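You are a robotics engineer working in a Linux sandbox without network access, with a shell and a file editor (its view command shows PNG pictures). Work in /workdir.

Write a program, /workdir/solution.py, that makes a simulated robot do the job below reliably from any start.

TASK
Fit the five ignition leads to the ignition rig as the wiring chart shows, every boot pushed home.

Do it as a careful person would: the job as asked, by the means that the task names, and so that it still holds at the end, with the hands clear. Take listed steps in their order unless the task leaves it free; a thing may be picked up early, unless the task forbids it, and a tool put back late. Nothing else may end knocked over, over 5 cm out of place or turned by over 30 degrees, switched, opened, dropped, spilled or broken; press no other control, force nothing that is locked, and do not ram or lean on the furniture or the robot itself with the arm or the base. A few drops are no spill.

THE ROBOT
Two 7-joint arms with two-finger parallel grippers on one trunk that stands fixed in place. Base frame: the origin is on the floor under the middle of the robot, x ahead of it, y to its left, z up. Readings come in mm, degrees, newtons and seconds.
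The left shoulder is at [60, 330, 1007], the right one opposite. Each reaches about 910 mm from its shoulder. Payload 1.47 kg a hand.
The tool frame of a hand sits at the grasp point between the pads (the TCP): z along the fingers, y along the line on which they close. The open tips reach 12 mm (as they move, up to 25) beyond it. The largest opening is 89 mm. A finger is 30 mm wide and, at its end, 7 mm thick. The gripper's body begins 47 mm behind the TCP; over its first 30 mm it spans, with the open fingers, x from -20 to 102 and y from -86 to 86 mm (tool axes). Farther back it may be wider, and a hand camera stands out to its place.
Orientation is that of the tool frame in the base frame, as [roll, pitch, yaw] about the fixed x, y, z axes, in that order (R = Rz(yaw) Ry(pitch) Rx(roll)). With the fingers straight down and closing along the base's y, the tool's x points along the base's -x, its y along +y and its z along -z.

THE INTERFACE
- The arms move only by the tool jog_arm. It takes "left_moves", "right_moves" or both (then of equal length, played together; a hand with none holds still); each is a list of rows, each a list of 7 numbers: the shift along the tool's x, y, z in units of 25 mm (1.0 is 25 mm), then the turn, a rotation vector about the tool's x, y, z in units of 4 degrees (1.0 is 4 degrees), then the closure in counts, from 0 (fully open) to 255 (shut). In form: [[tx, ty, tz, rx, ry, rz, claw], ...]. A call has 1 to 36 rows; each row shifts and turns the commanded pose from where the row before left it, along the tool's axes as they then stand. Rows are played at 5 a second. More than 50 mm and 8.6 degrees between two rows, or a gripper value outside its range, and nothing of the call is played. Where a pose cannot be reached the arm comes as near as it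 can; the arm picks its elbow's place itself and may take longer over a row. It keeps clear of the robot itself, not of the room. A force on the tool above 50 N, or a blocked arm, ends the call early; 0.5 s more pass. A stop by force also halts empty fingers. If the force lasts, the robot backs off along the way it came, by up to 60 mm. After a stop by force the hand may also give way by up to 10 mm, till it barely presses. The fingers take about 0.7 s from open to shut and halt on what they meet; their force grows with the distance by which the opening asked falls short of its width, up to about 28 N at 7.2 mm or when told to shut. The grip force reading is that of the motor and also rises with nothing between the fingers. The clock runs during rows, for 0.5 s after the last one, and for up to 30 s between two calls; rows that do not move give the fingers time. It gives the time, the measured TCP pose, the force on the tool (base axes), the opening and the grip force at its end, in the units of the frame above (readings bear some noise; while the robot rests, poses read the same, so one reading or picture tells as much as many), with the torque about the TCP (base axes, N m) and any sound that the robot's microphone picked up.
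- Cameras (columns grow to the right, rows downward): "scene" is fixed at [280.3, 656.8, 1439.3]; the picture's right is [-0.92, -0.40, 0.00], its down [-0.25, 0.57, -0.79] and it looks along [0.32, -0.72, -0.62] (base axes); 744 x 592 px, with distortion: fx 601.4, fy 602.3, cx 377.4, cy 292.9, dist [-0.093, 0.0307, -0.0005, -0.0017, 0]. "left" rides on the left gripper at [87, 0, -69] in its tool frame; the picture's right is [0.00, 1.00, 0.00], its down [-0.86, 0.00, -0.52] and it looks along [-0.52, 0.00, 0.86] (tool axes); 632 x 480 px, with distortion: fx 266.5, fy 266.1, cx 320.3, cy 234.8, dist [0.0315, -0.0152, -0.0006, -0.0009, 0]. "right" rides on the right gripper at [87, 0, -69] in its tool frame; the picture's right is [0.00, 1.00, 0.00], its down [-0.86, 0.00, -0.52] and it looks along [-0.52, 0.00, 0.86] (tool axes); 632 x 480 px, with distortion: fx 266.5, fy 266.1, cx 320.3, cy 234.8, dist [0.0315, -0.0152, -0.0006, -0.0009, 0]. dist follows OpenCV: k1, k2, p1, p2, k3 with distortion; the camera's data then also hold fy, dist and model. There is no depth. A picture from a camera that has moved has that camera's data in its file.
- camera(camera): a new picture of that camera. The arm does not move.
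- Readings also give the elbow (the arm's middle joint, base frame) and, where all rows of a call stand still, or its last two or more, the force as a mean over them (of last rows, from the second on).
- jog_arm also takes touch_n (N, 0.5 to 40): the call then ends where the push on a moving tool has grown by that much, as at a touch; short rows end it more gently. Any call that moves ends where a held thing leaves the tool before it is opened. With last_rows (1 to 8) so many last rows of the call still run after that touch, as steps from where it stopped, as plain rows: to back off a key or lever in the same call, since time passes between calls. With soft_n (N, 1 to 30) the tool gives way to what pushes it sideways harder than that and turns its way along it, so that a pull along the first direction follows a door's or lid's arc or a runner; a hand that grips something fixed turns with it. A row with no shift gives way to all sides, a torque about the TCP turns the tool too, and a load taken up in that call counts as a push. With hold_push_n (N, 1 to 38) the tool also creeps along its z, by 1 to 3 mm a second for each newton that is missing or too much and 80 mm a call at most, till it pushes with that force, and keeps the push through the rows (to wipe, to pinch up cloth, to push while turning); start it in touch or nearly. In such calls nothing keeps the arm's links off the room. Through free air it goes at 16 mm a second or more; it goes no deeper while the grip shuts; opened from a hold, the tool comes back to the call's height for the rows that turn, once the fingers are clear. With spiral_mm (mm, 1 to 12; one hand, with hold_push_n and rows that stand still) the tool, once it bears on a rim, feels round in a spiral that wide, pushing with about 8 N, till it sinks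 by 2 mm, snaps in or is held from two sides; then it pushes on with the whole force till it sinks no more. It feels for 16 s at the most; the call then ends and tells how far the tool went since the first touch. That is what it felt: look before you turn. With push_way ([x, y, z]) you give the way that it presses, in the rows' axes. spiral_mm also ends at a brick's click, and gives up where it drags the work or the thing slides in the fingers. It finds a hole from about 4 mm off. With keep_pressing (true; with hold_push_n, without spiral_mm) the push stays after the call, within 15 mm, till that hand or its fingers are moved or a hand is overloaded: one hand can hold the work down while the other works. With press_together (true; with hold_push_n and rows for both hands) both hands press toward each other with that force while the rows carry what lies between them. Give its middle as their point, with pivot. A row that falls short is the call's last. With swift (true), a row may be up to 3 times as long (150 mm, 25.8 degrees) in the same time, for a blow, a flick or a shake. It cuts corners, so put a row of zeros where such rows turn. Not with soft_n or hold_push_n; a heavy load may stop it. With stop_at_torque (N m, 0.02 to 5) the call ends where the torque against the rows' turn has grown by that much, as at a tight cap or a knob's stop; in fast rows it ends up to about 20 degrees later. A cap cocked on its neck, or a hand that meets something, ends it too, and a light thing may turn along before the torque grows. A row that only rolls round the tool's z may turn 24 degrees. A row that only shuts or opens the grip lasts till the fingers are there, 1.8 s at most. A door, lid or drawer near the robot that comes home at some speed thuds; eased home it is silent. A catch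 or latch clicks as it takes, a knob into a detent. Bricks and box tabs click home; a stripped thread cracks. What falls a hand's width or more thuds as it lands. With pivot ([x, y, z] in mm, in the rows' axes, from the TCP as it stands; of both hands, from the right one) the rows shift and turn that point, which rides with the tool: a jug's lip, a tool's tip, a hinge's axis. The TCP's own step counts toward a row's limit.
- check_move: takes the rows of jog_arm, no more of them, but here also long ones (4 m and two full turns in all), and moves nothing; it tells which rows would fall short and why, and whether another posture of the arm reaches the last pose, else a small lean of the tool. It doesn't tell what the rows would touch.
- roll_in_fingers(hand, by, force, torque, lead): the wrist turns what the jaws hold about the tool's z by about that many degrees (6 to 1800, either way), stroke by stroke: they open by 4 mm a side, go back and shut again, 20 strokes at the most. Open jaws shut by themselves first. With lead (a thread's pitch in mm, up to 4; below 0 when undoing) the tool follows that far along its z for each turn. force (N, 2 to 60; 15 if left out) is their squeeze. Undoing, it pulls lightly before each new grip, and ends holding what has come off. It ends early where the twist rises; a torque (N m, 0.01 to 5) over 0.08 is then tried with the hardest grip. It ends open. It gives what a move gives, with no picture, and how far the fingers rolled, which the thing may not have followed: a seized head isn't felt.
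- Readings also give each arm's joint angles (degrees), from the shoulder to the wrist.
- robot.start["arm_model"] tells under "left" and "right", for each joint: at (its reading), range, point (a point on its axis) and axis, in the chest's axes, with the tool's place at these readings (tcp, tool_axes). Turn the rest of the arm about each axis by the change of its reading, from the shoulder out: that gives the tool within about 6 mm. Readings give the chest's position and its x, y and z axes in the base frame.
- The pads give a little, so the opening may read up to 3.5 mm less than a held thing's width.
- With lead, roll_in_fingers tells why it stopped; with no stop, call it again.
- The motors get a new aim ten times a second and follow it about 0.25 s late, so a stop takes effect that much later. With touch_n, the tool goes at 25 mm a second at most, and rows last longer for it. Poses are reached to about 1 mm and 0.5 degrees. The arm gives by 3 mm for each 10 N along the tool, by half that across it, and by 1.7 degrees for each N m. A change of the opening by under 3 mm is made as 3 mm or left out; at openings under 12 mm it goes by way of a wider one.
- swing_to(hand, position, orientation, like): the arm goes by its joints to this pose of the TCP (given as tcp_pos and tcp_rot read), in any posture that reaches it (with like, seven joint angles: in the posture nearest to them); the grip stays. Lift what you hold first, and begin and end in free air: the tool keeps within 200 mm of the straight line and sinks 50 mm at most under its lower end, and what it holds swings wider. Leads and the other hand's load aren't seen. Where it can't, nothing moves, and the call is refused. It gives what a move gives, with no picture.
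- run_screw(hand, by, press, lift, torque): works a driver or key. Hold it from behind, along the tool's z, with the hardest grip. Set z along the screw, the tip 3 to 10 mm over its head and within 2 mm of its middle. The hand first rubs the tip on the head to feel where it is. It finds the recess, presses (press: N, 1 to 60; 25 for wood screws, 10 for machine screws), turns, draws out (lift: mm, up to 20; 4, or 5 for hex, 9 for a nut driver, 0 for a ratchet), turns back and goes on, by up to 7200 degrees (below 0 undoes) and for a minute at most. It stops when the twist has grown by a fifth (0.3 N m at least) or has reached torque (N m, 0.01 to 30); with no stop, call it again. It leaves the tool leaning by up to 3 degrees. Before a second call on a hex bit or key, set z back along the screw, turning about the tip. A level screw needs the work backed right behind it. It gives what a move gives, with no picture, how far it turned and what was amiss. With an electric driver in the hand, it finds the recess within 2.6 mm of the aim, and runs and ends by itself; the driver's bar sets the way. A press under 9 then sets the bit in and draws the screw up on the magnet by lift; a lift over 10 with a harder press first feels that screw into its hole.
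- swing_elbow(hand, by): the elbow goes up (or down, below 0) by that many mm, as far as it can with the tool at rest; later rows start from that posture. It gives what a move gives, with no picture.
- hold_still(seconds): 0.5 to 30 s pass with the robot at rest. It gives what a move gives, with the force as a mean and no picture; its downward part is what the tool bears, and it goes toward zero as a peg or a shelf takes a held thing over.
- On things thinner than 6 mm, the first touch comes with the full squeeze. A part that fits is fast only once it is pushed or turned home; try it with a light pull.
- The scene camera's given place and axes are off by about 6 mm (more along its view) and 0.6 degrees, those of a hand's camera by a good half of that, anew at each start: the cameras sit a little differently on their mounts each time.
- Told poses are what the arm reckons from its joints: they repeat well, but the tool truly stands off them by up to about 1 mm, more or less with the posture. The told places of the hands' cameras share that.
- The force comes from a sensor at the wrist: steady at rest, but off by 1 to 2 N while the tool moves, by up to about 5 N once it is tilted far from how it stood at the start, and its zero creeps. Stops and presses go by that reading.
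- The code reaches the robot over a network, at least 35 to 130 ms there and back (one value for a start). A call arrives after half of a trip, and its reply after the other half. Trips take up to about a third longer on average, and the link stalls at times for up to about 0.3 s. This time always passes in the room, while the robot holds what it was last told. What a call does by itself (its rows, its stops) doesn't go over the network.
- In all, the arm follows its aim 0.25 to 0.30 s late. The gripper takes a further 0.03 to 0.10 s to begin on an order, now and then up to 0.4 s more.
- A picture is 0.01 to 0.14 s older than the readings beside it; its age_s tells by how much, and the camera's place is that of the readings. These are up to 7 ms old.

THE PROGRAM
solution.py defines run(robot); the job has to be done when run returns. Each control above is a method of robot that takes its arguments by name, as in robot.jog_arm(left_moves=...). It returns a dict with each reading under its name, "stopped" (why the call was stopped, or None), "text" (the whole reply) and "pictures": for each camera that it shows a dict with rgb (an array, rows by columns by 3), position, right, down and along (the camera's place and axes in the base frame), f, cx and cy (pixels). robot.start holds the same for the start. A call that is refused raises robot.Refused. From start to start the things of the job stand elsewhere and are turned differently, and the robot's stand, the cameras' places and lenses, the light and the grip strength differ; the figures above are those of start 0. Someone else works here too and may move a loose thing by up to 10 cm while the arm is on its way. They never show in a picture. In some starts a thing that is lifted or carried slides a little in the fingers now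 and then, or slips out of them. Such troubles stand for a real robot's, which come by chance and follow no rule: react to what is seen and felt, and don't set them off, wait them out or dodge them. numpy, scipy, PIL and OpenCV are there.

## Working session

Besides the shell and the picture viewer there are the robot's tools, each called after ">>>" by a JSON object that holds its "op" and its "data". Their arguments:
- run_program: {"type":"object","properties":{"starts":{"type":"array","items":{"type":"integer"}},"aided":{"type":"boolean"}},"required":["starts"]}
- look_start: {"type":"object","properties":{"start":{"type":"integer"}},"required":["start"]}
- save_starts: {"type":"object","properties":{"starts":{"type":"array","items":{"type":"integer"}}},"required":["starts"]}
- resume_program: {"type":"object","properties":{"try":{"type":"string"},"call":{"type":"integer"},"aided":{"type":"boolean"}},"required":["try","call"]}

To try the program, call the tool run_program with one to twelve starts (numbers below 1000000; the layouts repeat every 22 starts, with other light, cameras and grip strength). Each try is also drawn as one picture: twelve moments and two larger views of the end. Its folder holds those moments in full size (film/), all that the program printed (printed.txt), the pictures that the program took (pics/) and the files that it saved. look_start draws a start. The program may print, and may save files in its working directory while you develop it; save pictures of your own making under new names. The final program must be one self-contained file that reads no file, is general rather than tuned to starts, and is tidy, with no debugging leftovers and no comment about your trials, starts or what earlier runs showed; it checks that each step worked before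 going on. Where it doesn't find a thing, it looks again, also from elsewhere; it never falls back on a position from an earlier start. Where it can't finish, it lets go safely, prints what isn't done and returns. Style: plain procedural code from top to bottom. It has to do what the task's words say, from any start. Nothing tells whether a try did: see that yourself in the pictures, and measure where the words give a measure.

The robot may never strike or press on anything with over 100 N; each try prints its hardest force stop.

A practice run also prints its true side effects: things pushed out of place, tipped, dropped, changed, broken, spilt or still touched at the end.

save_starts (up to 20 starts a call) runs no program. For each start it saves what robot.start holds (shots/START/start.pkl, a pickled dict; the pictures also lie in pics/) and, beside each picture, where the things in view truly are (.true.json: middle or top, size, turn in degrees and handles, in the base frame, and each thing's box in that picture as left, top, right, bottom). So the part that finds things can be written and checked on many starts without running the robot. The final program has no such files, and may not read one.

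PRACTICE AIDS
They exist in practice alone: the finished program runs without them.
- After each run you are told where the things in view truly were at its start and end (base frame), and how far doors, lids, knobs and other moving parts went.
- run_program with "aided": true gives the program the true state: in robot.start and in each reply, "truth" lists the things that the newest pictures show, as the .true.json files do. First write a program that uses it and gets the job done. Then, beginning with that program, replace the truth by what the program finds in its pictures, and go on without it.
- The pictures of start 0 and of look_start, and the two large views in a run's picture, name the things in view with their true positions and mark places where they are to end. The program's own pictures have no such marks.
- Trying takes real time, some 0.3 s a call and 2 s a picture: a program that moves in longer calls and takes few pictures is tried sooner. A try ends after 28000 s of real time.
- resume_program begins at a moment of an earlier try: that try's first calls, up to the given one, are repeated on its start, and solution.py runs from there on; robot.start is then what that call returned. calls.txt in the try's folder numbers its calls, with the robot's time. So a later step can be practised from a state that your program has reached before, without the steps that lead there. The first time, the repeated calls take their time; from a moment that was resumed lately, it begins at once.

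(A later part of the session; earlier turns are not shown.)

```bash
cd /workdir; cat dev/ed.py; grep -n '#FINAL' src/*.py; awk 'length>125 && !/#DEV/ {print FILENAME":"FNR": "length": "$0}' src/[a-y]_*.py
```

```text
def sub(f,a,b,n=1):
    f='/workdir/src/'+f; s=open(f).read(); assert s.count(a)>=1,(f,a); assert n==0 or s.count(a)==n,(f,a,s.count(a)); open(f,'w').write(s.replace(a,b))
def fn(f,name,new):
    "replace a whole top-level function"
    import re
    f='/workdir/src/'+f; s=open(f).read(); m=re.search(r'^def %s\(.*?(?=^\n\n(def |# ---)|\Z)'%name,s,re.S|re.M); assert m,(f,name)
    open(f,'w').write(s[:m.start()]+new.strip('\n')+'\n'+s[m.end():])
src/b_geom.py:117: 126:     """How far each pixel shows each of the COLOURS, and the shine and whitish gloss along the top of a cable, from 0 to 1."""
src/e_leads.py:89: 129:         lacking = distances(ends, np.array([tail_of(other) for other in others])) + count * PATH_STEP - wanted if others else 0.0
src/e_leads.py:109: 131:     for lefts, rights in (([b for b in red if b.kind == LONG], [b for b in red if b.kind == SHORT]), (blue[:split], blue[split:])):
src/e_leads.py:117: 131:         for side, ends, paired in (("left", lefts, [row for row, _ in pairs]), ("right", rights, [column for _, column in pairs])):
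src/e_leads.py:118: 137:             leads += [SimpleNamespace(colour=boot.colour, ends={side: boot}, path=trace_cable(shares, boot, [])[0][1][::int(SIDE[side])])
src/f_move.py:45: 126:     rows = {hand: rows_along(start + np.outer(shares, end - start), job.opening[hand]) for hand, (start, end) in ways.items()}
src/h_plan.py:23: 129:     parts = [grid(np.linspace(-1, 1, 5) * (15.0 if z > -15 else 20.0), [-width, width], [z]) for z, width in zip(levels, widths)]
src/h_plan.py:24: 135:     parts += [grid(np.linspace(20, 102, 7), np.linspace(-30, 30, 5), [-47.0]), grid([-50.0], np.linspace(-35, 35, 6), [-70.0, -110.0])]
src/h_plan.py:38: 126:     return np.minimum(y - min(ys, default=np.inf) + 45.0, max(ys, default=0.0) + 55.0 - y) - 0.8 * np.maximum(-120.0 - x, 0.0)
src/h_plan.py:48: 131:     heights = np.maximum(cable * (shares[..., RED] + shares[..., BLUE] > 0.5), 16.0 * (cv2.blur(shares[..., BROWN], (3, 3)) > 0.6))
src/h_plan.py:64: 142:     for sign, (spread, widths, rise) in itertools.product((-1.0, 1.0), ((15.0, [1.5, 4.0, 6.5], 0.0), (10.0, [10.0, 14.0, 18.0], RIB_START))):
src/h_plan.py:65: 138:         corners = grid(np.linspace(-spread, spread, 16), sign * (opening / 2 + np.array(widths)), [-rise]).reshape(-1, 3) @ axes.T + point
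src/h_plan.py:95: 149:         options, least = itertools.product([0.0, -8.0, 9.0, 18.0], [0.0, 10.0, -15.0], [0.0, -7.0, 7.0, -14.0, 14.0, -21.0, 21.0, -28.0, 28.0]), -1.5
src/h_plan.py:102: 126:                 and clearance(grasp.pose, grasp.opening, job.seated) > 3.0 and (not socket or home_pose(job, grasp, socket))):
src/h_plan.py:134: 128:     return SimpleNamespace(kind=CABLE, colour=colour, centre=np.r_[place[:2], BENCH + CABLE.radius], heading=heading, pitch=0.0)
src/h_plan.py:143: 129:     parts += [(piece_of_cable(lead.colour, path[index], heading_of(path[index - 3] - path[index + 3])), 36.0 + index * PATH_STEP)
src/h_plan.py:173: 126:     One end is carried to a new place. The stiff cable pulls or pushes the other along, unless that sits in the anchor socket.
src/h_plan.py:190: 136:         costs = grasp.cost + behind / 70.0 + length(spots - near) / 250.0 + awkwardness(job, grasp.hand, spots, headings, others, loops)
src/h_plan.py:191: 135:         costs[(length(spots - near) < 25.0) | (reach_to_spare(job, grasp.hand, (places + 120.0 * UP, tool_axes(0.0))) < 15.0)] = np.inf
src/h_plan.py:195: 130:             pull, push = length(spots - far) - SPAN[lead.colour], np.maximum(length(near - far) - length(spots - far) - 10.0, 0.0)
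src/h_plan.py:212: 127:     """A free place and a heading for the held end of a lead, such that its cable does not spring out over the bench's edge."""
src/h_plan.py:214: 131:     y, heading = (SOCKETS[min(anchors)] + side * 0.73 * SPAN[grasp.part.colour], 75.0) if anchors else (125.0 + side * 260.0, 96.0)
src/i_hands.py:113: 126:     if try_move(job, {hand: shifted(low, (height - BENCH - 28.0) * (UP - 0.35 * direction(heading)))}, step=5.0, touch_n=8.0):
src/i_hands.py:126: 126:     """Lift a lead by the held boot until it hangs free, set its far end down beyond the loops and lay it straight from there.
src/i_hands.py:128: 126:     Where loops may lie over it, it is first drawn out sideways. A red lead is let go only once its far boot is seen in place.
src/i_hands.py:135: 129:                 ((0.5 * span, span + 10.0, 40.0), (75.0, span, 40.0), (0.6 * span, 0.7 * span, 10.0), (span - 40.0, 100.0, 0.0))]
src/i_hands.py:145: 127:         if colour == "blue" or any(length(boot.centre - landing) < 80.0 for boot in find_boots(bench_map([look(job, other)]))):
src/i_hands.py:159: 131:     """Swing a cable that hangs from the anchor socket over the bench's edge back on to the bench, nearly taut so that it stays."""
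src/i_hands.py:270: 127:     boot = SimpleNamespace(kind=kind, colour=colour, centre=mouth(socket) - (kind.front + out) * AHEAD, heading=0.0, pitch=0.0)
src/i_hands.py:295: 128:         return held_point(job, hand, kind.tail) if hand in job.held else mouth(sockets[hand]) + (kind.tail - kind.front) * AHEAD
src/i_hands.py:304: 137:     nudge(job, hand, (CABLE_LENGTH["red"] + 12.0 - length(apart)) * unit(apart), step=1.5 if length(apart) > 440.0 else 4.0, touch_n=4.0)
src/j_run.py:50: 132:     covered = [(lead, clearing_shift(job, lead, covered_sides(lead, loops), loops)) for lead in leads if covered_sides(lead, loops)]
src/j_run.py:54: 132:             if lead.path[-1, 1] > -350.0 and any(touches(lead, points_of(other), 14.0) for other in leads if other.colour == "red"):
src/j_run.py:65: 134:             shifts += [clearing_shift(job, other, {"left"}, loops) for other in leads if other.colour == "blue" and other.buried < 0.5
src/j_run.py:66: 130:                        and any(touches(other, boot.centre[None], 26.0) for side, boot in lead.ends.items() if side not in grasps)]
src/j_run.py:68: 137:                 yield (-4.0 if has_strayed(job, lead) else burden + 1.3) + 2.0 * failures_at(job, grasp.part) + weariness(), hoist, grasp
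src/j_run.py:95: 129:     """The boots of this kind, each as a lead of its own, that may be the loose end of the half fitted lead; the likeliest first.
src/j_run.py:97: 126:     That end has no partner on the bench (which counts 1), and it does not lie where another lead's boot lay (which counts 2).
src/j_run.py:134: 127:     return {socket: max(outs[socket], 0.0) for socket in sorted(job.seated) if outs[socket] > 3.0 or socket not in job.snapped}
src/j_run.py:177: 136:     plan = [("red", {"left": cylinder, "right": tower}) for tower, cylinder in wiring] + [("blue", {"left": "middle", "right": "coil"})]
src/j_run.py:194: 127:     job = SimpleNamespace(robot=robot, reading=robot.start, rig=(FIRST_GUESS, np.eye(3)), held={}, seated=set(), snapped=set(),
```

```bash
cd /workdir; awk 'length>120 && length<=125 && !/#DEV/ {print FILENAME":"FNR": "length": "$0}' src/[a-y]_*.py
```

```text
src/a_head.py:42: 121: AIMS = [(0.0, 0.0), (0.0, 1.8), (0.0, -1.8), (1.6, 0.9), (-1.6, 0.9), (1.6, -0.9), (-1.6, -0.9), (0.0, 3.8), (0.0, -3.8)]
src/a_head.py:53: 121: COLOURS = {"brown": (35.0, 17.0, 0.28), "brass": (85.0, 27.0, 0.3), "red": (3.0, 15.0, 0.5), "blue": (222.0, 25.0, 0.35)}
src/c_rig.py:88: 121:     body = sample(view.shares, project(view, mouth(socket) + grid(np.arange(-28.0, -15.0), np.arange(-6.0, 7.0), [4.0])))
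src/e_leads.py:57: 125:         boot = SimpleNamespace(kind=(LONG, SHORT)[kind], centre=centres[centre].copy(), heading=headings[heading], pitch=0.0)
src/e_leads.py:96: 124:             totals = (costs + ((count * PATH_STEP - wanted) / 8.0) ** 2 + (length(paths[:, -1] - tail_of(other)) / 5.0) ** 2
src/e_leads.py:106: 125:     blue = sorted((boot for boot in boots if boot.colour == "blue" and boot.kind == SHORT), key=lambda boot: -boot.centre[1])
src/e_leads.py:125: 121:     boots = [point_on(boot, np.arange(boot.kind.tail, boot.kind.tip, PATH_STEP)[:, None]) for boot in lead.ends.values()]
src/e_leads.py:143: 123:     return sum(ramp(shaded_length(shares, lead, other) - shaded_length(shares, other, lead), 1.0, 12.0) for other in leads)
src/e_leads.py:179: 121:                        options={"initial_simplex": np.vstack([x, x + reach * np.eye(5)]), "xatol": 0.05, "fatol": 0.001})
src/e_leads.py:191: 125:     """The picture rows of three edges along a held boot: where its rubber begins, and where its terminal begins and ends."""
src/e_leads.py:205: 122:     """Bring a grasp's offset and lean in line with this view, as the boot may have tipped or slid between the fingers."""
src/e_leads.py:211: 124:         trial = SimpleNamespace(offset=grasp.first_point + [x[0], 0.0, x[1]], lean=grasp.first_lean + x[2], turn=grasp.turn)
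src/g_setup.py:49: 124:     for x, y, z, lean in ((40, 110, 200, 45), (10, 20, 200, 50), (10, 160, 220, 45), (-40, 80, 180, 55), (60, 60, 230, 35)):
src/h_plan.py:11: 121:     """How much farther the arm could go at this pose, without stretching too far or crossing to the other arm's side."""
src/h_plan.py:36: 122:     """How deep points lie under the loops of cable that hang from these sockets; below 0 a hand can work there freely."""
src/h_plan.py:69: 124:     return SimpleNamespace(hand=hand, part=part, along=along, turn=turn, lean=lean, roll=roll, opening=opening, depth=depth,
src/h_plan.py:89: 121:     """The best way for a hand to take a part, or None. Given a socket, it has to serve for pushing the boot in there."""
src/h_plan.py:99: 122:         grasps[-1].cost = (abs(shift) + 1.5 * abs(lean) + 0.5 * abs(roll)) / 20.0 + max(5.5 - grasps[-1].depth, 0.0) / 4.0
src/h_plan.py:121: 125:     """How badly a boot would lie for this hand at each of these places, with loops hanging from these sockets; 0 is best."""
src/h_plan.py:125: 123:               + 1.5 * ramp(under_loops(centres, loops), -20.0, 20.0) + 0.25 * ramp(under_loops(centres, "D2"), -20.0, 40.0)
src/h_plan.py:138: 121:     """Grasps on the boot at one end of a lead and on the cable behind it, each with how far behind that boot it lies."""
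src/h_plan.py:199: 122:             after = awkwardness(job, hand_for(lead.colour, far_side), followed, heading_of(passed - spots), others, loops)
src/i_hands.py:190: 121:     """Move the held boot on until it touches. An early touch shows that it has slid along the camera's line of sight."""
src/i_hands.py:253: 121:         move(job, {hand: shifted(line_up(job, hand, socket), np.array([6.0, left, up]))}, step=3.0, rest=1, touch_n=15.0)
src/i_hands.py:336: 122:         move(job, {hand: pose_holding(job.held[hand], before, heading_of(before - lead.path[-1]))}, step=5.0, touch_n=8.0)
src/j_run.py:43: 122:     A lead is fitted once both its boots can be taken and its loop will cover no other boot; until then leads are shifted.
src/j_run.py:106: 122:     """Fit the loose end of a lead whose other end is in. If that keeps failing, unplug the lead and lay it out afresh."""
src/j_run.py:195: 125:                           opening={hand: FULL_OPENING for hand in HANDS}, camera_error={hand: np.zeros(6) for hand in HANDS},
src/j_run.py:196: 122:                           shares=None, heights=None, sockets={}, failures=[], strangers=[], snaps=0, shifts=0, setbacks=0,
```

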